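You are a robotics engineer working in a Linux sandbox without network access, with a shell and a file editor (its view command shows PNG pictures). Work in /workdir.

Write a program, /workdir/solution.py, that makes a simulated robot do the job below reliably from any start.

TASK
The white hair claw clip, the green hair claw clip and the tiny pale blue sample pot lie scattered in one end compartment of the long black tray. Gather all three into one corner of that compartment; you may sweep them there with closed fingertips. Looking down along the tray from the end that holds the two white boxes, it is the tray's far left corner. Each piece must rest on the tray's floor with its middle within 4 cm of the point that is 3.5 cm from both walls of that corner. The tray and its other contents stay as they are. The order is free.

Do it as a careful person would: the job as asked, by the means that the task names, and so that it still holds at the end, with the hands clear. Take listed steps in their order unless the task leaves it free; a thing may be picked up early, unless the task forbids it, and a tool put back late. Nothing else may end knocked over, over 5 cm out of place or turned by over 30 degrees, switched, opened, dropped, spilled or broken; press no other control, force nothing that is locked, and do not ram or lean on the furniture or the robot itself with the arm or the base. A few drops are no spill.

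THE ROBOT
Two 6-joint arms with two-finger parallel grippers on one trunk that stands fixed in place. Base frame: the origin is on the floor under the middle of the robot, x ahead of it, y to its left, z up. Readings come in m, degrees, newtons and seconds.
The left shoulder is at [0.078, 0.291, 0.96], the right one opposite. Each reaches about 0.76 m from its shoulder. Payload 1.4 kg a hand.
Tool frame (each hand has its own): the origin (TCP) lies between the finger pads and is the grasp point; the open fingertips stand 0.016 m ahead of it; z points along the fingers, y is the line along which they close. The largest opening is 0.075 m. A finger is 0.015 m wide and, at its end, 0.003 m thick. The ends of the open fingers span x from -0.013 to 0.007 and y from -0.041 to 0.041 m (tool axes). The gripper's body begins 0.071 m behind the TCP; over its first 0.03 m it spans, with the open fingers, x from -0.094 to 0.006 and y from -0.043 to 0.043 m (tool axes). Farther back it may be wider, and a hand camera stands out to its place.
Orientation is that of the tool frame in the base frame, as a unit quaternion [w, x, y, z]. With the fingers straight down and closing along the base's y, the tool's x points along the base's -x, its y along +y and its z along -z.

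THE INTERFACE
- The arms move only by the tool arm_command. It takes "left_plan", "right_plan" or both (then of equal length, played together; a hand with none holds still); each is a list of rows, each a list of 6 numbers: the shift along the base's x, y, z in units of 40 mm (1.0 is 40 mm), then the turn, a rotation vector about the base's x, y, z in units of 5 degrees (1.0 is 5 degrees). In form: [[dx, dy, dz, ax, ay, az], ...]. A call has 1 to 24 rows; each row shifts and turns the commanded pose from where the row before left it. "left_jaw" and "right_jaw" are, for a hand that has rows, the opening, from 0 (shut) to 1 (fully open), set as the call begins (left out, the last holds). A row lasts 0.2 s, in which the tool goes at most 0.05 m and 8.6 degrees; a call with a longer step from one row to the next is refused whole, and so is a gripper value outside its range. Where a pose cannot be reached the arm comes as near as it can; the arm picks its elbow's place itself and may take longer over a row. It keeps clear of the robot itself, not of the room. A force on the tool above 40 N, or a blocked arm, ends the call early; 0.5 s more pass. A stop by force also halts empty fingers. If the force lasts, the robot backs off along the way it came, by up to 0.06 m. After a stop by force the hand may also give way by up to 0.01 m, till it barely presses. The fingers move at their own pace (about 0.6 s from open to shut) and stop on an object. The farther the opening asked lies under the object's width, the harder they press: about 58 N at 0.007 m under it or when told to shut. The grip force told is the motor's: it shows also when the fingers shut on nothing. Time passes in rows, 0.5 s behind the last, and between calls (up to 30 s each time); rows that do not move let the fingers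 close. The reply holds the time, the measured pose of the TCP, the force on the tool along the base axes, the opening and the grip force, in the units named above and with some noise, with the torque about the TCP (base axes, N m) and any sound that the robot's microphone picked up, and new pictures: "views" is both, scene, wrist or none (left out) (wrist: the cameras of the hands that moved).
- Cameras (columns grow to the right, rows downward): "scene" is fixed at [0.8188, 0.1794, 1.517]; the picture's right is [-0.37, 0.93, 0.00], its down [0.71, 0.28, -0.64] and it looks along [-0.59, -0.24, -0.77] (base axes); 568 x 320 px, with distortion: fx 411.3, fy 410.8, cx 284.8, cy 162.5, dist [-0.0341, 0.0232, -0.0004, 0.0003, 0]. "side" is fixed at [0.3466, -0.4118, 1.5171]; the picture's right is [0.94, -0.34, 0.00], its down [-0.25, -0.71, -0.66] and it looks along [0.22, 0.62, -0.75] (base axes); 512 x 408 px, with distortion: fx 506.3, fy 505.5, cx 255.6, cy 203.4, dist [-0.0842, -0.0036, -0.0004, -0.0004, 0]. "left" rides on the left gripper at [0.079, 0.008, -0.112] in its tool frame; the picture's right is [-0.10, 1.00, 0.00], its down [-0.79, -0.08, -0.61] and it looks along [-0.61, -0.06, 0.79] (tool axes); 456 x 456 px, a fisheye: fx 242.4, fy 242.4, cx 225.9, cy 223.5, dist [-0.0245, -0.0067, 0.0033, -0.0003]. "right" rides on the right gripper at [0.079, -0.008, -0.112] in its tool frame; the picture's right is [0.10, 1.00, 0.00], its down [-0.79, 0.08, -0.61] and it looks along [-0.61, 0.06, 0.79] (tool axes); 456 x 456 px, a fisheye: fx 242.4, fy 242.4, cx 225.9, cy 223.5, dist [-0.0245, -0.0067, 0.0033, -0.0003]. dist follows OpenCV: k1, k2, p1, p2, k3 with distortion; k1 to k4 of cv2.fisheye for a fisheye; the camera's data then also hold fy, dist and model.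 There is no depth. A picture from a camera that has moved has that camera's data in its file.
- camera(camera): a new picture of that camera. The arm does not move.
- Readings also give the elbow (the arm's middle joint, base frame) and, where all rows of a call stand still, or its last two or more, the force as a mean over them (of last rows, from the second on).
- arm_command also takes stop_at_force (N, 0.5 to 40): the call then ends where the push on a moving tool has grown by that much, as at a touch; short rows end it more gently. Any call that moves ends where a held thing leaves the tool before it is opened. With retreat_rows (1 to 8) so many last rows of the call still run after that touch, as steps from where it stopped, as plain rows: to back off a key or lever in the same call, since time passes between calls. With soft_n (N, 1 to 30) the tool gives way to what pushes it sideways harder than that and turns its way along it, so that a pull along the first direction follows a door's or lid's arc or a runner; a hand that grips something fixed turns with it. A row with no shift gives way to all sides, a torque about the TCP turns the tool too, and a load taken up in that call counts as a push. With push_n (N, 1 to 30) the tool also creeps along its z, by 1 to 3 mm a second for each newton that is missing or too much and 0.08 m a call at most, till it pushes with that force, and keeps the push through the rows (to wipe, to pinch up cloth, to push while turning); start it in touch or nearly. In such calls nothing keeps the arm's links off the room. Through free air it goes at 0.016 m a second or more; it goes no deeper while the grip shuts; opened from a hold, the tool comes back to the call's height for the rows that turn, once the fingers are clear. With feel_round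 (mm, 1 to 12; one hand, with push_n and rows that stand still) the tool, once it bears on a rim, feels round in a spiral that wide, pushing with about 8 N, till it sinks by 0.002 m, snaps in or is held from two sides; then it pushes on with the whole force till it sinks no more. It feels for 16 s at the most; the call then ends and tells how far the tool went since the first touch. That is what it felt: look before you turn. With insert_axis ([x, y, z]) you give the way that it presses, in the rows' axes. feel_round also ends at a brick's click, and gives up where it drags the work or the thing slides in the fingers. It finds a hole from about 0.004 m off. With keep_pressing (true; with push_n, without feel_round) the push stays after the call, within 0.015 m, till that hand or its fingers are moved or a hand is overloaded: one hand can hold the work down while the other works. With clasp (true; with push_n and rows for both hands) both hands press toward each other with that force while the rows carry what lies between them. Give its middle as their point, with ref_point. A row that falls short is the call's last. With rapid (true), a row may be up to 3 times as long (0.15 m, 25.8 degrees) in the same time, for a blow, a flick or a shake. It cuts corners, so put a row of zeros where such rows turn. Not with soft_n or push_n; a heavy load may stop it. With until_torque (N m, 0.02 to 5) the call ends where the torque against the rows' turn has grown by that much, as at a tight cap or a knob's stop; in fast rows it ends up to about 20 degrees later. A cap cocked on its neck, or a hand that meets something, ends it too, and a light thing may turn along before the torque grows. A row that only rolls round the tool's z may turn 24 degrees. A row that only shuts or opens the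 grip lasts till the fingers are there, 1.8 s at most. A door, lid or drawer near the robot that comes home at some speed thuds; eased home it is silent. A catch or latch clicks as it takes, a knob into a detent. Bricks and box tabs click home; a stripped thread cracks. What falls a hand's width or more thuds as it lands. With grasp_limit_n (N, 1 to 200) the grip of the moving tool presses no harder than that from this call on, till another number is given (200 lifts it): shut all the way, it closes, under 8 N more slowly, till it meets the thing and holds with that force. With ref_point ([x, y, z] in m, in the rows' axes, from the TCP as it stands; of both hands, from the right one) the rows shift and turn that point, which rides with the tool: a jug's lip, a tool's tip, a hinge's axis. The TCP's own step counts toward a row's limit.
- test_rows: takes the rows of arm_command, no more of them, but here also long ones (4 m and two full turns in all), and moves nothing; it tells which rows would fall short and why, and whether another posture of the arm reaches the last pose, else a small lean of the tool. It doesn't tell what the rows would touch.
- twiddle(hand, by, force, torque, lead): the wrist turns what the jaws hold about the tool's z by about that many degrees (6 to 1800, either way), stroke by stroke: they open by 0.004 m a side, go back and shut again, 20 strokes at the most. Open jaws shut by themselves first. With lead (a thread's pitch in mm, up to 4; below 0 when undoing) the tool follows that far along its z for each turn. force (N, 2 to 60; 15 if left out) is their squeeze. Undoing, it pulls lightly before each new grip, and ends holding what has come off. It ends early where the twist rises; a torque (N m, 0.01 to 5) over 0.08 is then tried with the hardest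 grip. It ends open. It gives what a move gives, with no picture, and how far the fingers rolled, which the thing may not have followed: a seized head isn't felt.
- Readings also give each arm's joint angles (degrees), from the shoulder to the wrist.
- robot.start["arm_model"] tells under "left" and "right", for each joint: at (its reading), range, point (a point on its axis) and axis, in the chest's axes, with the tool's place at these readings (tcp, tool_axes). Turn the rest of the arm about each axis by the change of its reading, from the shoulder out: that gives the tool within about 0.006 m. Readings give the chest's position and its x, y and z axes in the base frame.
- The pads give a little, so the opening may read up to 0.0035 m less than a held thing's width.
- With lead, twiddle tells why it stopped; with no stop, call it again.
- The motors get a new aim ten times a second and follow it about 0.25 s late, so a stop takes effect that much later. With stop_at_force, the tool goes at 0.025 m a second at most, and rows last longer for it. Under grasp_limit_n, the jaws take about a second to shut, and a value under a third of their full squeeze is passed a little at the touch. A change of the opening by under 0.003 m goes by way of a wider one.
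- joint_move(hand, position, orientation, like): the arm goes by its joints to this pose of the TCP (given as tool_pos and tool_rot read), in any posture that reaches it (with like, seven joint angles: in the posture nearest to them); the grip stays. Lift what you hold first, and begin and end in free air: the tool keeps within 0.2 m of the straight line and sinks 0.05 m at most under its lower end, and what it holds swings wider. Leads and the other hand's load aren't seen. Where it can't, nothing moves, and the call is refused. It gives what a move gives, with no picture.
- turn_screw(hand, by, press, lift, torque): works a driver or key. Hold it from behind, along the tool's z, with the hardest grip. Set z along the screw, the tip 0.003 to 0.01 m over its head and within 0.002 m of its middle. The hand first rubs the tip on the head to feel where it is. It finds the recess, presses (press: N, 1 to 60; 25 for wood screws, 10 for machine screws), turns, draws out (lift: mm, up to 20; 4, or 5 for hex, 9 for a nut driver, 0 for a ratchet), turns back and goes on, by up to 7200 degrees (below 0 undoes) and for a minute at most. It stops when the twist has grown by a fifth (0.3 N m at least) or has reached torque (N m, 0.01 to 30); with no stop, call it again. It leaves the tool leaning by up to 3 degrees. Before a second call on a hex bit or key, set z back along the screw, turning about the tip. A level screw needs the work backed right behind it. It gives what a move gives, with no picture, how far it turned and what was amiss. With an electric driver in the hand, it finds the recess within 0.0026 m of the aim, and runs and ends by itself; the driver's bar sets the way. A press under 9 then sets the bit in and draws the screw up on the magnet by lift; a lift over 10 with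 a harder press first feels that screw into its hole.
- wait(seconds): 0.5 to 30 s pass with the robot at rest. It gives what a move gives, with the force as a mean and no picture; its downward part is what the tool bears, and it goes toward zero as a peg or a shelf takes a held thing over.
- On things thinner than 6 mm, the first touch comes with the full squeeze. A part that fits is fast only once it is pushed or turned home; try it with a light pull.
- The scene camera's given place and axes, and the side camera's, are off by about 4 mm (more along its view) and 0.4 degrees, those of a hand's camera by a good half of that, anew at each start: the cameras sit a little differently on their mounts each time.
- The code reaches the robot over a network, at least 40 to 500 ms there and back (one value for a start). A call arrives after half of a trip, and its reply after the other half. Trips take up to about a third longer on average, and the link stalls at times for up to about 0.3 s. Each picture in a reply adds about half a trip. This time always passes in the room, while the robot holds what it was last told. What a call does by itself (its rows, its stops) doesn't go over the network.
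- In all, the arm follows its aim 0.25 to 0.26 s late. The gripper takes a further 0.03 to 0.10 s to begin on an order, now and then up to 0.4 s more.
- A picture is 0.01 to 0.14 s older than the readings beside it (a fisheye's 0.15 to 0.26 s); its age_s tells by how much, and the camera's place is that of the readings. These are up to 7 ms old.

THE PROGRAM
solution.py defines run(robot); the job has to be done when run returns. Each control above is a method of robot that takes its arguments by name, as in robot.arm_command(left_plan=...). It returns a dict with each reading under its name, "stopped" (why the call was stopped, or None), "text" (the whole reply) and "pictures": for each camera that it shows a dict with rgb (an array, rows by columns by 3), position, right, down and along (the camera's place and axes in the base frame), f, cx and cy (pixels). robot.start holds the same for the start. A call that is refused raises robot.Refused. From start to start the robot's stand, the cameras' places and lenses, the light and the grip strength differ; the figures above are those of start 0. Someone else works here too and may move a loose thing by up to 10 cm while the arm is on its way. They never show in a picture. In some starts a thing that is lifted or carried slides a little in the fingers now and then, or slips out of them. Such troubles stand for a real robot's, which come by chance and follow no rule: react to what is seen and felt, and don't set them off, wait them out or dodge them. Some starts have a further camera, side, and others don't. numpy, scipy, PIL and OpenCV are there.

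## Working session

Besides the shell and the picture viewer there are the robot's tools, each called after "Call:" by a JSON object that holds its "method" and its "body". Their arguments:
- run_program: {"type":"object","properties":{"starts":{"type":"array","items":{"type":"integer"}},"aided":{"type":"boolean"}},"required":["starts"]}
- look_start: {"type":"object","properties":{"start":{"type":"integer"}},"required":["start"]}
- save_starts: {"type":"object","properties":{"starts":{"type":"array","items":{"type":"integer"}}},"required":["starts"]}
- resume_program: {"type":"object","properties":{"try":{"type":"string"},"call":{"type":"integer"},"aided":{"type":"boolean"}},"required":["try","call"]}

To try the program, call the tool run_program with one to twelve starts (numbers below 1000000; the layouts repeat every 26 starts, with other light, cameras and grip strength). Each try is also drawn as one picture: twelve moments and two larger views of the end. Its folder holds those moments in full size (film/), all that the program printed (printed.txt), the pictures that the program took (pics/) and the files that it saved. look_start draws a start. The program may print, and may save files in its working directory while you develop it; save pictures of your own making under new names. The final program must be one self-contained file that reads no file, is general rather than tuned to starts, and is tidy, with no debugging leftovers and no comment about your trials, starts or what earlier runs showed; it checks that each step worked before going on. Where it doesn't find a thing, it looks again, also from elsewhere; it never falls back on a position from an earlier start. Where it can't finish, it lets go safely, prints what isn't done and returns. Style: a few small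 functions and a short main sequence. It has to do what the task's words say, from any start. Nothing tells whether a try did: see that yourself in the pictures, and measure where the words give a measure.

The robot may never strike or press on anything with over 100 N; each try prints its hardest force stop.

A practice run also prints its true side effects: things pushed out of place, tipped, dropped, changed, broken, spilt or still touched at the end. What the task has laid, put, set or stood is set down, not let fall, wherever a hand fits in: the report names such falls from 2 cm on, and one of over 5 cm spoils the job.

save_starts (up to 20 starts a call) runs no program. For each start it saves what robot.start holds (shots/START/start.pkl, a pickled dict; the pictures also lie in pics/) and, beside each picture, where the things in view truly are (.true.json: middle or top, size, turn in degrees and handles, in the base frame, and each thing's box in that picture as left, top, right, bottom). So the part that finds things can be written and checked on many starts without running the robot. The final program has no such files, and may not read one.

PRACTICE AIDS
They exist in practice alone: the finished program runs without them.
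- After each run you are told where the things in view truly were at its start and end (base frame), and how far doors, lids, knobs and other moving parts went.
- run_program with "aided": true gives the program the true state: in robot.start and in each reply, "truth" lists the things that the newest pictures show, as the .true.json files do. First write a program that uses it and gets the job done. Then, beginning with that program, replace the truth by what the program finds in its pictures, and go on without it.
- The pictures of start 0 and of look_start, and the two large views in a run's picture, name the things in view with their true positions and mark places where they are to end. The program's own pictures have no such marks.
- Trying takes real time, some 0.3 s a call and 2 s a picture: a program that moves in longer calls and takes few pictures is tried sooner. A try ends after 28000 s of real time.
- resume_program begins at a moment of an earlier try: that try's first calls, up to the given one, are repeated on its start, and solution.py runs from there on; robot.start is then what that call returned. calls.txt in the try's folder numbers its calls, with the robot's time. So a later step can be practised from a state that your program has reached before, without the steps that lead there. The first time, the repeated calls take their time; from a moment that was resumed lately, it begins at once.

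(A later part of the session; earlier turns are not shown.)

```bash
cd /workdir && cat solution.py
```

```text
"""Sweep the two hair clips and the sample pot into the far left corner of the black tray.

Tray frame: the origin is the middle of the tray's floor, y points to the end with the white
boxes and z up, so the goal corner is at (+x, -y). Lengths are in metres, angles in radians.
"""
import itertools
from collections import namedtuple
from contextlib import suppress

import cv2
import numpy as np
from scipy import ndimage
from scipy.optimize import least_squares
from scipy.spatial.transform import Rotation

INNER = np.array([0.0679, 0.1745])  # half width and half length inside the walls
OUTER = np.array([0.0715, 0.1778])
RIM_Z, TRIM_Z, FOOT_Z = 0.049, 0.0422, -0.0021
DIVIDER_Y, DIVIDER_Z = -0.0622, 0.0467
LOW = -INNER  # the compartment's floor spans from LOW to HIGH
HIGH = np.array([INNER[0], DIVIDER_Y])
CORNER = np.array([INNER[0], -INNER[1]])
GOAL = CORNER + [-0.035, 0.035]
GOOD_MATCH, FAIR_MATCH = 0.7, 0.5  # shares of the tray's edges that must show from above and from close by

TIP = np.array([0.0, 0.0, 0.016])  # the fingers' end in the tool frame
FACE = np.array([-0.003, 0.0, -0.002])  # from the tips to where the shut fingers meet a piece
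# Cross sections of the shut hand: depth behind the tips, least and greatest x, half thickness.
SECTIONS = np.array([[0, -10, 7, 2], [6, -13, 7, 3], [16, -13, 8, 4], [27, -22, 8, 6], [51, -41, 10, 14],
                     [61, -60, 10, 17], [71, -90, 10, 21], [78, -94, 10, 21], [80, -94, 10, 45],
                     [105, -94, 10, 45], [108, -94, 100, 45], [112, -94, 100, 45]]) / 1000
FRICTION = np.radians([0.17, 0.75, 0.3, 0.3, 0.3, 0.27])  # how far each moving joint trails its aim

SWEEP_Z, ENTRY_Z, HOVER_Z = 0.006, 0.021, 0.075  # heights of the fingertips over the floor
WALL_ROOM = 0.004
NEAR_ENOUGH, IN_CORNER = 0.029, 0.036  # from the goal: a piece needs no stroke; it counts as gathered
DRIFT = np.array([0.15, 0.0, -0.2])  # how far a piece veers to the left for each unit of the hand's tilt
BLEND = 0.03  # the run over which the hand goes from a stroke's first tilt to its last
MAX_RISK, MAX_STROKES = 0.08, 12
ANGLES = np.radians(np.arange(0, 360, 5))
WAYS = np.c_[np.cos(ANGLES), np.sin(ANGLES)]
TILTS = np.array(list(itertools.product([-0.26, 0, 0.26], np.linspace(-0.5, 0.3, 9), np.linspace(-0.5, 0.5, 9))))
CLAW = np.array([[1, 0.7], [0.6, 1], [-0.6, 1], [-1, 0.7], [-1, -0.7], [-0.6, -1], [0.6, -1], [1, -0.7]])
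SHAPES = {"white clip": CLAW * [0.0155, 0.0098], "green clip": CLAW * [0.0165, 0.0105], "sample pot": 0.011 * WAYS[::3]}
PIECE_Z = 0.014  # the height at which the pieces show their outlines
RNG = np.random.default_rng(0)

Piece = namedtuple("Piece", "name middle outline")
# A stroke runs along a way through a piece's middle; entry, landing, touch and end are distances on that line.
Stroke = namedtuple("Stroke", "middle way flip first_tilt entry landing last_tilt touch end risk")
Outcome = namedtuple("Outcome", "cost stroke mover after")


def transposed(rot):
    return np.swapaxes(rot, -1, -2)


def at_height(spot, z):
    return np.stack(np.broadcast_arrays(spot[..., 0], spot[..., 1], z), -1)


def turn(rotvec):
    rotvec = np.asarray(rotvec, float)
    return Rotation.from_rotvec(rotvec.reshape(-1, 3)).as_matrix().reshape(rotvec.shape + (3,))


def turn_between(start, end):
    change = end @ transposed(start)
    return Rotation.from_matrix(change.reshape(-1, 3, 3)).as_rotvec().reshape(change.shape[:-1])


def about_z(angle):
    return turn(np.multiply.outer(angle, [0.0, 0.0, 1.0]))


def apply(rot, vec):
    return (rot @ np.asarray(vec)[..., None])[..., 0]


def norm(vec):
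    return np.linalg.norm(vec, axis=-1)


# ---------------------------------------------------------------- fitting edge models to pictures

class Picture:
    """A camera picture with its lens model and a mask of the pixels that may be used."""

    def __init__(self, data):
        self.data = data
        self.rgb = np.asarray(data["rgb"], np.uint8)
        self.rot = np.array([data["right"], data["down"], data["along"]], float).T
        self.pos = np.array(data["position"], float)
        self.grey = cv2.GaussianBlur(self.rgb.mean(axis=2, dtype=np.float32), (0, 0), 0.6)
        self.usable = np.ones(self.grey.shape, np.uint8)

    def project(self, points):
        """Pixels of points that are given in the camera's frame."""
        lens = self.data
        k = np.r_[lens.get("dist", []), np.zeros(5)]
        x, y, z = np.moveaxis(points, -1, 0)
        if lens.get("model") == "fisheye":
            r = np.hypot(x, y) + 1e-12
            angle = np.arctan2(r, z)
            scale = angle * np.polyval([k[3], k[2], k[1], k[0], 1], angle ** 2) / r
            u, v = x * scale, y * scale
        else:
            x, y = x / np.maximum(z, 1e-3), y / np.maximum(z, 1e-3)
            r2 = np.minimum(x * x + y * y, 1.5)
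            scale = np.polyval([k[4], k[1], k[0], 1], r2)
            u = x * scale + 2 * k[2] * x * y + k[3] * (r2 + 2 * x * x)
            v = y * scale + 2 * k[3] * x * y + k[2] * (r2 + 2 * y * y)
        return np.stack([lens["f"] * u + lens["cx"], lens.get("fy", lens["f"]) * v + lens["cy"]], -1)

    def index(self, pixels):
        """Row, column and usability of each pixel."""
        rows, cols = self.usable.shape
        col, row = np.moveaxis(np.rint(pixels).astype(int), -1, 0)
        within = (col >= 0) & (col < cols) & (row >= 0) & (row < rows)
        row, col = row.clip(0, rows - 1), col.clip(0, cols - 1)
        return row, col, within & (self.usable[row, col] > 0)

    def project_edges(self, edges, rot, shift):
        """Pixels of edge samples, and the normals there that point to the brighter side."""
        point, along, bright = (edges[:, i] @ transposed(rot) for i in range(3))
        point = point + shift[..., None, :]
        pixel = self.project(point)
        normal = (self.project(point + 0.001 * along) - pixel)[..., ::-1] * [1, -1]
        side = np.sign((normal * (self.project(point + 0.001 * bright) - pixel)).sum(-1))
        return pixel, normal * (side / (norm(normal) + 1e-9))[..., None]

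    def edge_strength(self, bins=16):
        """For each direction, a map of how clearly the picture brightens that way (0 to 1)."""
        gy, gx = np.gradient(cv2.GaussianBlur(self.grey, (0, 0), 0.8))
        slope, angle = np.hypot(gx, gy), np.arctan2(gy, gx)
        level = 0.1 * np.percentile(self.grey, 75)
        strength = slope / (slope + level)
        return [strength * np.clip(6 * np.cos(angle - 2 * np.pi * i / bins) - 4.8, 0, 1)
                for i in range(bins)]

    def nearest_edges(self, pixel, normal, reach):
        """The steepest brightening within reach along each normal, and whether there is one."""
        steps = np.arange(-reach - 0.5, reach + 0.6, 0.5)
        line = pixel[:, None] + steps[:, None] * normal[:, None]
        tangent = (normal[:, ::-1] * [1, -1])[:, None]
        profile = np.mean([ndimage.map_coordinates(self.grey, (line + d * tangent).T[::-1], mode="nearest").T
                           for d in (-1.5, 0, 1.5)], axis=0)
        slope = profile[:, 2:] - profile[:, :-2]
        best = slope.argmax(1)
        peak = best.clip(1, slope.shape[1] - 2)
        a, b, c = (slope[np.arange(len(peak)), peak + d] for d in (-1, 0, 1))
        found = (best == peak) & (b > 2.5) & self.index(pixel)[2]
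        offset = steps[peak + 1] + found * 0.25 * (a - c) / np.minimum(a - 2 * b + c, -1e-6)
        return pixel + offset[:, None] * normal, found

    def match_share(self, edges, rot, shift):
        """The share of the edge samples in view that lie on the picture's edges."""
        pixel, normal = self.project_edges(edges, rot, shift)
        hit, found = self.nearest_edges(pixel, normal, 2)
        return (found & (norm(hit - pixel) < 1)).sum() / max(self.index(pixel)[2].sum(), 60)


def edge(start, end, bright, spacing=0.006):
    """Samples of a straight edge: each holds a point, the edge's direction and its bright side."""
    start, span = np.array(start, float), np.subtract(end, start)
    parts = np.linspace(0, 1, int(norm(span) / spacing) + 2)[1:-1]
    return [[start + part * span, span / norm(span), bright] for part in parts]


def search_pose(views, guess, spread, count):
    """Evolve random poses until the edge models lie on the pictures' edges.

    A view is (picture, edges, place), where place(pose) maps the model to the camera's frame.
    """
    poses = guess + RNG.normal(size=(count, len(guess))) * spread
    poses[0] = guess
    strengths = [picture.edge_strength() for picture, _, _ in views]
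    for blur in (9, 7, 5, 4, 3, 2, 2, 1, 1):
        score = -0.002 * (((poses - guess) / spread) ** 2).sum(1)
        for (picture, edges, place), strength in zip(views, strengths):
            disc = cv2.getStructuringElement(cv2.MORPH_ELLIPSE, (2 * blur - 1,) * 2)
            maps = np.array([cv2.GaussianBlur(cv2.dilate(m, disc), (0, 0), 0.6 * blur) for m in strength])
            pixel, normal = picture.project_edges(edges[::3], *place(poses))
            row, col, seen = picture.index(pixel)
            way = np.rint(np.arctan2(normal[..., 1], normal[..., 0]) / (2 * np.pi) * len(maps)).astype(int)
            score += np.where(seen, maps[way % len(maps), row, col], 0.3).mean(1) / len(views)
        best = poses[np.argsort(-score)[:40]]
        a, b, c = best[RNG.integers(len(best), size=(3, 500))]
        poses = np.vstack([best, guess, a + RNG.uniform(0, 0.8, (len(a), 1)) * (b - c)])
    return best[0]


def fit_pose(views, guess, spread, count=1500):
    """Search for the pose, then refine it by least squares against the nearest edges."""
    def residuals(pose):
        gaps = np.concatenate([((picture.project_edges(edges, *place(pose))[0] - hit) * normal).sum(1)[found]
                               for (picture, edges, place), (normal, hit, found) in zip(views, matches)]) / 0.5
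        return np.r_[np.sign(gaps) * np.sqrt(np.log1p(gaps ** 2)), (pose - guess) / spread]

    pose = search_pose(views, guess, spread, count)
    for reach in (3, 2, 2):
        matches = []
        for picture, edges, place in views:
            pixel, normal = picture.project_edges(edges, *place(pose))
            matches.append((normal, *picture.nearest_edges(pixel, normal, reach)))
        pose = least_squares(residuals, pose, x_scale=spread, max_nfev=30).x
    return pose


def tray_edges(eye=None):
    """The tray's rim and, given an eye (tray frame), the other edges that show from there."""
    def side(half, z, out, bright):
        middle, run = out * half, out[::-1] * half
        return edge([*(middle - run), z], [*(middle + run), z], bright)

    walls = np.array([[1, 0], [0, 1], [-1, 0], [0, -1]])
    edges = [sample for out in walls for sample in side(INNER, RIM_Z, out, [*out, 0])]
    if eye is None:
        return np.array(edges, float)
    near = eye[2] < 0.27
    for out, corner in zip(walls, walls + np.roll(walls, 1, axis=0)):
        slant = out @ (eye[:2] - out * OUTER) / eye[2]
        if slant > 0.1:
            edges += side(OUTER, FOOT_Z, out, [*out, 0])
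        if near and not -0.6 < slant < 0.3:
            edges += side(OUTER if slant > 0 else INNER, TRIM_Z, out, [0, 0, 1])[::2]
        slants = (corner * eye[:2] - OUTER) / eye[2]
        if slants.max() > 0.1 and slants.min() < 0:
            edges += edge([*(corner * OUTER), 0], [*(corner * OUTER), TRIM_Z], [*corner, 0])
    if near:
        edges += edge([LOW[0], DIVIDER_Y, DIVIDER_Z], [*HIGH, DIVIDER_Z], [0, 1, 0])
    return np.array(edges, float)


def finger_edges(side, opening):
    """The outline of the open fingers and of their slider as the hand's camera sees it."""
    outline = [((8.3, 1.0, 14.5), (8.3, 5.3, -9.0), 1), ((8.2, 5.1, -11.0), (10.0, 17.1, -45.0), 1),
               ((9.9, 20.2, -50.0), (9.9, 20.2, -61.0), 1), ((-12.0, 0.0, 10.0), (-42.3, 0.0, -37.0), -1)]
    edges = []
    for sign, (start, end, outward) in itertools.product((-1, 1), outline):
        ends = (np.array([start, end]) / 1000 + [0, opening / 2, 0]) * [1, sign, 1]
        edges += edge(*ends, [0, sign * outward, 0], 0.002)
    sign = 1 if side == "left" else -1
    edges += edge([0.0084, sign * 0.006, -0.064], [0.0084, sign * 0.025, -0.064], [0, 0, 1], 0.002)
    return np.array(edges, float)


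class HandPicture(Picture):
    """A hand camera's picture, in which the gripper and the lens's border are masked out."""

    def __init__(self, reply, side):
        super().__init__(reply["pictures"][side])
        self.opening = reply[f"{side}_opening"]
        self.tool_pos, self.tool_rot = tool_pose(reply, side)
        self.mount = self.rot.T @ self.tool_rot, self.rot.T @ (self.tool_pos - self.pos)
        finger = np.array([[8, -4, 22], [8, 6, 22], [8, 28, -45], [8, 28, -75], [-60, -4, -50], [8, -4, -75]])
        parts = [(finger + [0, 500 * self.opening, 0]) * [1, sign, 1] for sign in (-1, 1)]
        parts += [np.array([[x, y + dy, z] for x, z in ((6, -60), (0, -100), (-10, -150)) for dy in (0, 20)])
                  for y in range(-40, 40, 20)]
        self.usable[:] = 0
        cv2.circle(self.usable, (int(self.data["cx"]), int(self.data["cy"])), int(1.06 * self.data["f"]), 1, -1)
        for part in parts:
            pixels = self.project(part / 1000 @ self.mount[0].T + self.mount[1])
            cv2.fillConvexPoly(self.usable, cv2.convexHull(pixels.astype(np.int32)), 0)


def tool_pose(reply, side):
    return np.array(reply[f"{side}_tool_pos"]), Rotation.from_quat(np.roll(reply[f"{side}_tool_rot"], -1)).as_matrix()


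# ---------------------------------------------------------------- finding the tray and the pieces

def cells(low, high):
    return np.stack(np.meshgrid(*(np.arange(a, b, 0.001) for a, b in zip(low, high)), indexing="ij"), -1)


def top_view(picture, rot, shift, low, high, z):
    """The picture on a level plane of the tray, 1 mm a cell (rows along x), and its usable cells."""
    pixel = picture.project(at_height(cells(low, high), z) @ rot.T + shift).astype(np.float32)
    colours = cv2.remap(picture.rgb, pixel[..., 0], pixel[..., 1], cv2.INTER_LINEAR)
    return colours.astype(np.float32), picture.index(pixel)[2]


def level_view(picture, near=None):
    """The view of a level tray at the pose (x, y, z, yaw); with a pose near it, of its walls too."""
    def place(pose):
        return picture.rot.T @ about_z(pose[..., 3]), (pose[..., :3] - picture.pos) @ picture.rot

    eye = None if near is None else about_z(near[3]).T @ (picture.pos - near[:3])
    return picture, tray_edges(eye), place


def blackness(pictures, poses, stride=1):
    """For each tray pose, how much blacker the pictures are inside its outline than around it."""
    rim, _, outward = np.swapaxes(tray_edges()[::stride], 0, 1)
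    points = np.vstack([rim - 0.015 * outward, rim + 0.045 * outward]) - [0, 0, RIM_Z / 2]
    score = 0
    for picture, _, place in map(level_view, pictures):
        ground = cv2.morphologyEx(picture.rgb.max(axis=2), cv2.MORPH_OPEN, np.ones((7, 7)))
< truncated lines 300-502 >
...ning), place) for masked in pictures]
        self.mount = place(fit_pose(views, np.zeros(6), np.repeat([0.0025, 0.003], 3), 500))

    def locate(self, least_match):
        """Correct the hand's pose by the best of a few fits of the tray to the newest picture."""
        edges, fits = tray_edges(self.eye()), {}
        for spread in ([0.003, 0.02], [0.003, 0.02], [0.01, 0.06], [0.02, 0.06]):
            error = fit_pose([(self.picture, edges, self.camera)], self.error, np.repeat(spread, 3))
            fits.setdefault(self.picture.match_share(edges, *self.camera(error)), error)
            if max(fits) > 0.9:
                break
        if max(fits) < least_match:
            raise Hindered("the tray is not where it was")
        self.error = fits[max(fits)]

    def move(self, tip, rot, pace, jaw=None, least_match=FAIR_MATCH):
        """Take the fingertips to a pose and see where they have got to."""
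        self.arm.drive(self.joints_for(tip, rot)[0], pace, jaw)
        self.picture = HandPicture(self.arm.reply, self.arm.side)
        self.locate(least_match)

    def creep(self, tip, rot):
        """Move slowly, with a second go after a miss; tells whether the fingertips got there."""
        for leeway in (0.007, 0.005):
            self.move(tip, rot, 0.004)
            if norm(self.pose()[0] - tip) < leeway:
                return True
        return False


# ---------------------------------------------------------------- planning the strokes

def blade_rotation(way, flip, tilt):
    """The tool's rotation with one flat side of the shut fingers (flip is 1 or -1) facing a level way.

    A tilt holds a twist about the vertical and, per unit of height, how far the wrist stands
    ahead of the tips and to their left.
    """
    ahead = apply(about_z(tilt[..., 0]), at_height(way, 0))
    left = np.cross([0, 0, 1], ahead)
    z = -([0, 0, 1] + tilt[..., 1:2] * ahead + tilt[..., 2:] * left)
    y = np.asarray(flip)[..., None] * np.cross(z, left)
    axes = np.stack([np.cross(y, z), y, z], -1)
    return axes / np.linalg.norm(axes, axis=-2, keepdims=True)


def hand_points(rot, depth=SECTIONS[-1, 0]):
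    """Points along the edges of the shut hand up to this depth, as seen from its pushing face."""
    depths = np.arange(0, depth, 0.003)
    back, front, half = (np.interp(depths, SECTIONS[:, 0], column) for column in SECTIONS.T[1:])
    return (np.vstack([np.c_[x, y, -depths] for x in (back, front) for y in (-half, half)]) - FACE) @ transposed(rot)


def blade_pose(spot, rot, height):
    """The tips' place and the rotation with the pushing face over a spot and the lowest point at this height."""
    return at_height(spot, height - hand_points(rot, 0.01)[..., 2].min(-1)) - rot @ FACE, rot


def stroke_pose(stroke, along, height):
    part = np.clip((along - stroke.landing) / BLEND, 0, 1)
    rot = blade_rotation(stroke.way, stroke.flip, (1 - part) * stroke.first_tilt + part * stroke.last_tilt)
    return blade_pose(stroke.middle + along * stroke.way, rot, height)


def line_span(origin, way, low, high):
    """From where to where a line runs inside a box."""
    way = np.where(abs(way) < 1e-6, 1e-6, way)
    first, last = np.where(way > 0, low, high), np.where(way > 0, high, low)
    return ((first - origin) / way).max(-1), ((last - origin) / way).min(-1)


def free_span(middle, way, rot, height, room):
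    """The stretch of a line where the hand, lowered to this height, has that room from the walls."""
    points = hand_points(rot)
    heights = points[..., 2:] - points[..., 2:].min(-2, keepdims=True) + height
    sunk = np.where(heights < RIM_Z + 0.003, points[..., :2], 0)
    return line_span(middle, way, LOW + room - sunk.min(-2), HIGH - room - sunk.max(-2))


def extent(points):
    """How far a shape reaches in each of WAYS."""
    return (points[..., :2] @ WAYS.T).max(-2)


def run_to_contact(extents, obstacle, way):
    """How far a convex shape with these extents slides before it meets an outline; 1 if it never does."""
    slope = way @ WAYS.T + 1e-9
    runs = -(extents + extent(-obstacle)) / slope
    meets, leaves = np.where(slope > 0, runs, -1).max(-1), np.where(slope < 0, runs, 1).min(-1)
    return np.where(leaves > abs(meets), meets, 1)


def safest_tilt(hand, risk, spots, rot):
    """For each row of risks, the index of the least one whose pose the arm reaches; others are raised by 1."""
    for height in (HOVER_Z, SWEEP_Z):
        fit = risk < MAX_RISK
        if fit.any():
            risk[fit] += ~hand.joints_for(*blade_pose(spots[fit], rot[fit], height))[1]
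    return np.arange(len(risk)), risk.argmin(1)


def possible_strokes(hand, piece, others):
    """For each direction toward the corner and each flat side of the fingers, the safest stroke on a piece."""
    middle = piece.middle
    way = np.repeat(WAYS[(WAYS * np.sign(CORNER) > -0.3).all(1)], 2, axis=0)[:, None]
    flip = np.resize([-1, 1], (len(way), 1))
    rot = blade_rotation(way, flip, TILTS)
    tips = extent(hand_points(rot, 0.007)) + middle @ WAYS.T
    touch = run_to_contact(tips - 0.1 * way @ WAYS.T, piece.outline, way) - 0.1
    entry = np.maximum((free_span(middle, way, rot, ENTRY_Z, 0)[0] + touch) / 2, touch - 0.007)
    start, stop = free_span(middle, way, rot, SWEEP_Z, WALL_ROOM)
    landing = np.maximum(start, entry)
    gaps = [(-extent(-other.outline) - tips - entry[..., None] * way @ WAYS.T).max(-1) - 0.002 for other in others]
    squeeze = np.maximum(0.006 - np.min([touch - entry] + gaps, axis=0), 0)
    slant = (TILTS - [0, -0.15, 0]) ** 2
    entry_risk = slant @ [0.03, 0.015, 0.02] + 0.2 * (landing - entry) + 1000 * squeeze ** 2 + (stop < landing)
    first = safest_tilt(hand, entry_risk, middle + landing[..., None] * way, rot)
    for past_goal in (0.02, -0.01):
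        wish = touch + way @ (GOAL - middle) + past_goal
        end = np.minimum(stop, wish)
        cramped = start > np.minimum(stop, landing[first][:, None] + BLEND - 0.002)
        glide_risk = slant @ [2, 0.04, 0.1] + 0.2 * (wish - end) + cramped
        last = safest_tilt(hand, glide_risk, middle + end[..., None] * way, rot)
        rows = zip(way[:, 0], flip[:, 0], TILTS[first[1]], entry[first], landing[first],
                   TILTS[last[1]], touch[last], end[last], entry_risk[first] + glide_risk[last])
        yield from (Stroke(middle, *row) for row in rows if row[-1] < MAX_RISK)


def slide(pieces, mover, way):
    """After what run of one piece each is carried along, and at what run the first meets a wall."""
    runs = np.array([[0 if a is b else max(run_to_contact(extent(a.outline) + 0.002, b.outline, way), 0)
                      for b in pieces] for a in pieces])
    carried = (runs[mover][:, None] + runs).min(0)
    to_wall = [line_span(0, way, np.minimum(LOW - piece.outline.min(0), -0.002),
                         np.maximum(HIGH - piece.outline.max(0), 0.002))[1] for piece in pieces]
    return carried, (carried + to_wall).min()


def strays(pieces, limit=NEAR_ENOUGH):
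    return [i for i, piece in enumerate(pieces) if norm(piece.middle - GOAL) > limit]


def disorder(pieces):
    """A cost that falls as the pieces come near the goal and, there, as they pack into the corner."""
    middles = np.array([piece.middle for piece in pieces])
    loose = np.interp(norm(middles - CORNER), [0, 0.08, 0.2], [0, 0.024, 0.03])
    return (loose + np.interp(norm(middles - GOAL), [0.02, 0.033], [0, 0.06])).sum()


def outcomes(hand, pieces, mover):
    """Each stroke on one piece at each length that does some good, with the pieces as it leaves them."""
    for stroke in possible_strokes(hand, pieces[mover], pieces[:mover] + pieces[mover + 1:]):
        way = about_z(DRIFT @ stroke.first_tilt)[:2, :2] @ stroke.way
        carried, jam = slide(pieces, mover, way)
        shortest, longest = max(stroke.landing - stroke.touch, 0.006), min(stroke.end - stroke.touch, jam - 0.006)
        for push in np.arange(shortest, longest, 0.003):
            moved = (push - carried).clip(0)
            after = [Piece(p.name, p.middle + d * way, p.outline + d * way) for p, d in zip(pieces, moved)]
            risk = stroke.risk + 1.2 * (moved.sum() - push)
            if disorder(after) < disorder(pieces):
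                yield Outcome(risk + disorder(after), stroke._replace(end=stroke.touch + push, risk=risk), mover, after)


def plan_stroke(hand, pieces):
    """The best stroke that brings a stray piece in, else the first of the best two; None if there is none."""
    def cost_of_two(first):
        return first.stroke.risk + min((second.cost for second in outcomes(hand, first.after, first.mover)), default=1)

    plans = sorted((plan for mover in strays(pieces) for plan in outcomes(hand, pieces, mover)), key=lambda p: p.cost)
    if not plans:
        return None
    if len(strays(plans[0].after, NEAR_ENOUGH - 0.003)) < len(strays(pieces, NEAR_ENOUGH - 0.003)):
        return plans[0].stroke
    by_place = {(plan.mover, *np.rint(plan.after[plan.mover].middle / 0.012)): plan for plan in reversed(plans)}
    return min(sorted(by_place.values(), key=lambda plan: plan.stroke.risk)[:16], key=cost_of_two).stroke


def viewpoints(hand, height=0.22, aside=0.03):
    """Tool poses from which the camera sees the whole compartment: a near one, then from other sides."""
    rot = blade_rotation(WAYS[::3, None], 1, TILTS[TILTS[:, 0] == 0]).reshape(-1, 3, 3)
    eye = at_height((LOW + HIGH) / 2 + aside * rot[:, :2, 0], height)
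    tip = eye + rot @ (TIP + hand.mount[1] @ hand.mount[0])
    spots = np.array(list(itertools.product(*np.linspace(LOW - 0.01, HIGH + 0.01, 5).T, [0, RIM_Z])))
    seen = hand.picture.index(hand.picture.project((spots - eye[:, None]) @ rot @ hand.mount[0].T))[2]
    joints, reachable = hand.joints_for(tip, rot)
    cost = 0.3 * norm(joints - hand.arm.joints) + 10 * rot[:, 2, 2] - 10 * seen.mean(1)
    cost[~reachable | (tip[:, 2] < HOVER_Z)] = np.inf
    if np.isinf(cost.min()):
        raise Hindered("the compartment is out of reach")
    while np.isfinite(cost.min()):
        best = cost.argmin()
        yield tip[best], rot[best]
        cost[norm(eye - eye[best]) < 0.03] = np.inf


# ---------------------------------------------------------------- the job

def look_for_tray(robot, arms):
    """The tray's pose from the fixed cameras, else from a hand's; failing that, the arms swing aside first."""
    names = [name for name in ("scene", "side") if name in robot.start["pictures"]]
    for _ in range(3):
        fixed = [Picture(robot.camera(camera=name)["pictures"][name]) for name in names]
        left, right = (HandPicture(arm.reply, arm.side) for arm in arms)
        for chosen in (fixed, [left], [right]):
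            tray = find_tray(chosen, fixed + [left, right])
            if tray is not None:
                return tray
        for arm in arms:
            arm.drive(arm.joints * [0.3, 1, 1, 1, 1, 1], 0.03)
    raise Hindered("the tray does not show")


def approach(arms, tray):
    """Swing one arm aside; with the nearer one, check the tray's place from high up, then come down over it."""
    compartment = tray[0] @ at_height((LOW + HIGH) / 2, 0) + tray[1]
    arm, idle = sorted(arms, key=lambda arm: norm(arm.points[0] - compartment))
    idle.drive(idle.joints * [0, 1, 1, 1, 1, 1], 0.03)
    hand = Hand(arm, tray)
    pictures = [hand.picture]
    for poses in (viewpoints(hand, height=hand.eye()[2], aside=0.25), viewpoints(hand)):
        hand.move(*next(poses), 0.03, jaw=1, least_match=GOOD_MATCH)
        pictures.append(hand.picture)
    hand.calibrate(pictures)
    hand.locate(GOOD_MATCH)
    return hand


def survey(hand):
    """The pieces as seen from above, with the fingers shut; where one is missing, from other sides too."""
    found = {}
    for pose in viewpoints(hand):
        hand.move(*pose, 0.03, jaw=0, least_match=GOOD_MATCH)
        found.update((piece.name, piece) for piece in find_pieces(colour_maps(hand.picture, *hand.camera())[0]))
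        if len(found) == len(SHAPES):
            break
    if len(found) < 2:
        raise Hindered("the pieces do not show in this compartment")
    return list(found.values())


def any_moved(hand, pieces):
    """Whether the newest picture shows a piece elsewhere, or its place empty."""
    maps, seen = colour_maps(hand.picture, *hand.camera())
    now = {piece.name: piece.middle for piece in find_pieces(maps)}
    for piece in pieces:
        place = stencil(piece.outline, LOW, seen.shape)
        empty = (place * seen).sum() > max(0.6 * place.sum(), 5 * (place * maps[piece.name]).sum())
        if empty or norm(now.get(piece.name, piece.middle) - piece.middle) > 0.012:
            return True
    return False


def sweep(hand, stroke):
    """Lower the fingertips behind a piece and push it along till they are there or held up; then rise."""
    path = [(stroke.entry, height) for height in (0.058, 0.04, 0.029, ENTRY_Z)]
    path += [((stroke.entry + stroke.landing) / 2, (ENTRY_Z + SWEEP_Z) / 2)]
    steps = int((stroke.end - stroke.landing) / 0.014) + 2
    path += [(along, SWEEP_Z) for along in np.linspace(stroke.landing, stroke.end, steps)]
    try:
        for along, height in path:
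            tip, rot = stroke_pose(stroke, along, height)
            if not hand.creep(tip, rot):
                break
    finally:
        spot = hand.pose()[0][:2] - 0.003 * stroke.way * (along > stroke.landing)
        for height, pace in ((max(ENTRY_Z, height), 0.004), (HOVER_Z, 0.015)):
            hand.arm.drive(hand.joints_for(at_height(spot, height), rot)[0], pace)


def gather(hand):
    """Look and sweep by turns; gives the names of the pieces that the last look doesn't show in the corner."""
    pieces, look_again = survey(hand), False
    for _ in range(MAX_STROKES):
        stroke = plan_stroke(hand, pieces)
        if stroke is None:
            break
        hand.move(*stroke_pose(stroke, stroke.entry, HOVER_Z), 0.02)
        look_again = not look_again and any_moved(hand, pieces)
        if not look_again:
            sweep(hand, stroke)
        pieces = survey(hand)
    return set(SHAPES) - {piece.name for piece in pieces if norm(piece.middle - GOAL) < IN_CORNER}


def withdraw(arms):
    """Take the arms back to their rest postures, the lower hand first."""
    for arm in sorted(arms, key=lambda arm: arm.forward(arm.joints)[0][2]):
        with suppress(Hindered):
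            arm.drive(arm.rest, 0.03)


def run(robot):
    arms = [Arm(robot, side) for side in ("left", "right")]
    for _ in range(3):
        try:
            tray = look_for_tray(robot, arms)
            hand = approach(arms, tray)
            missing = gather(hand)
        except Hindered as trouble:
            print(f"Backing off: {trouble}.")
            missing = set(SHAPES)
        withdraw(arms)
        if not missing:
            print("Done: all three pieces lie in the corner.")
            return
    print(f"Not done. Not confirmed in the corner: {', '.join(sorted(missing))}.")
```

View /workdir/runs/017_start2614/film.png

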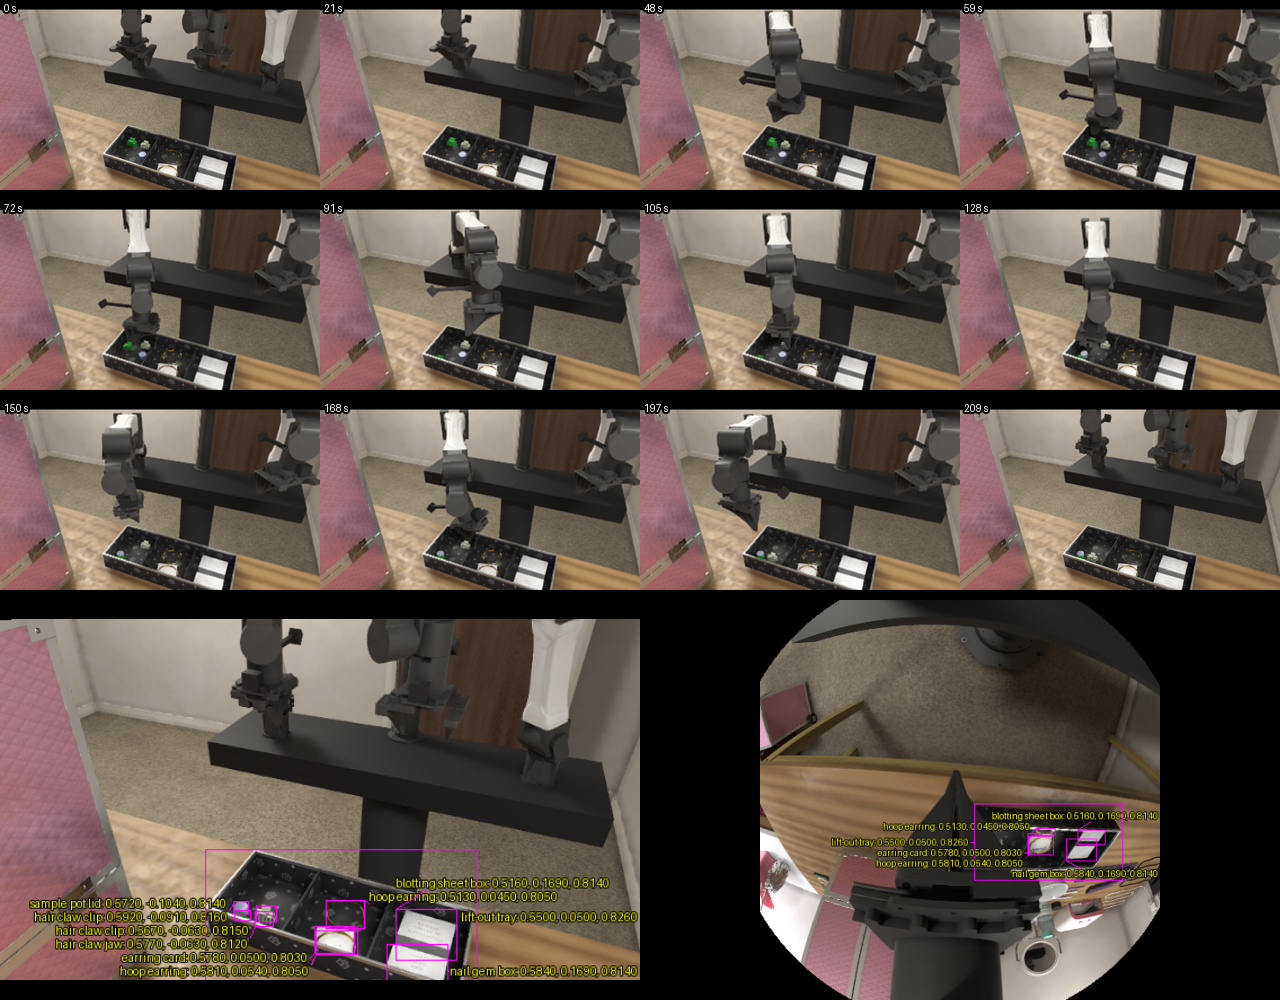

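```bash
cd /workdir && for d in runs/017_*; do echo "$d: $(cmp $d/solution.py solution.py && echo same) | $(tr '\n' ' ' < $d/printed.txt)"; done
```

```text
runs/017_start130011: same | Done: all three pieces lie in the corner. 
runs/017_start130012: same | Done: all three pieces lie in the corner. 
runs/017_start130017: same | Done: all three pieces lie in the corner. 
runs/017_start130018: same | Done: all three pieces lie in the corner. 
runs/017_start2604: same | Done: all three pieces lie in the corner. 
runs/017_start2609: same | Done: all three pieces lie in the corner. 
runs/017_start2614: same | Done: all three pieces lie in the corner. 
runs/017_start2623: same | Done: all three pieces lie in the corner. 
runs/017_start780002: same | Done: all three pieces lie in the corner. 
runs/017_start780013: same | Done: all three pieces lie in the corner. 
runs/017_start780016: same | Done: all three pieces lie in the corner. 
runs/017_start780025: same | Done: all three pieces lie in the corner. 
```

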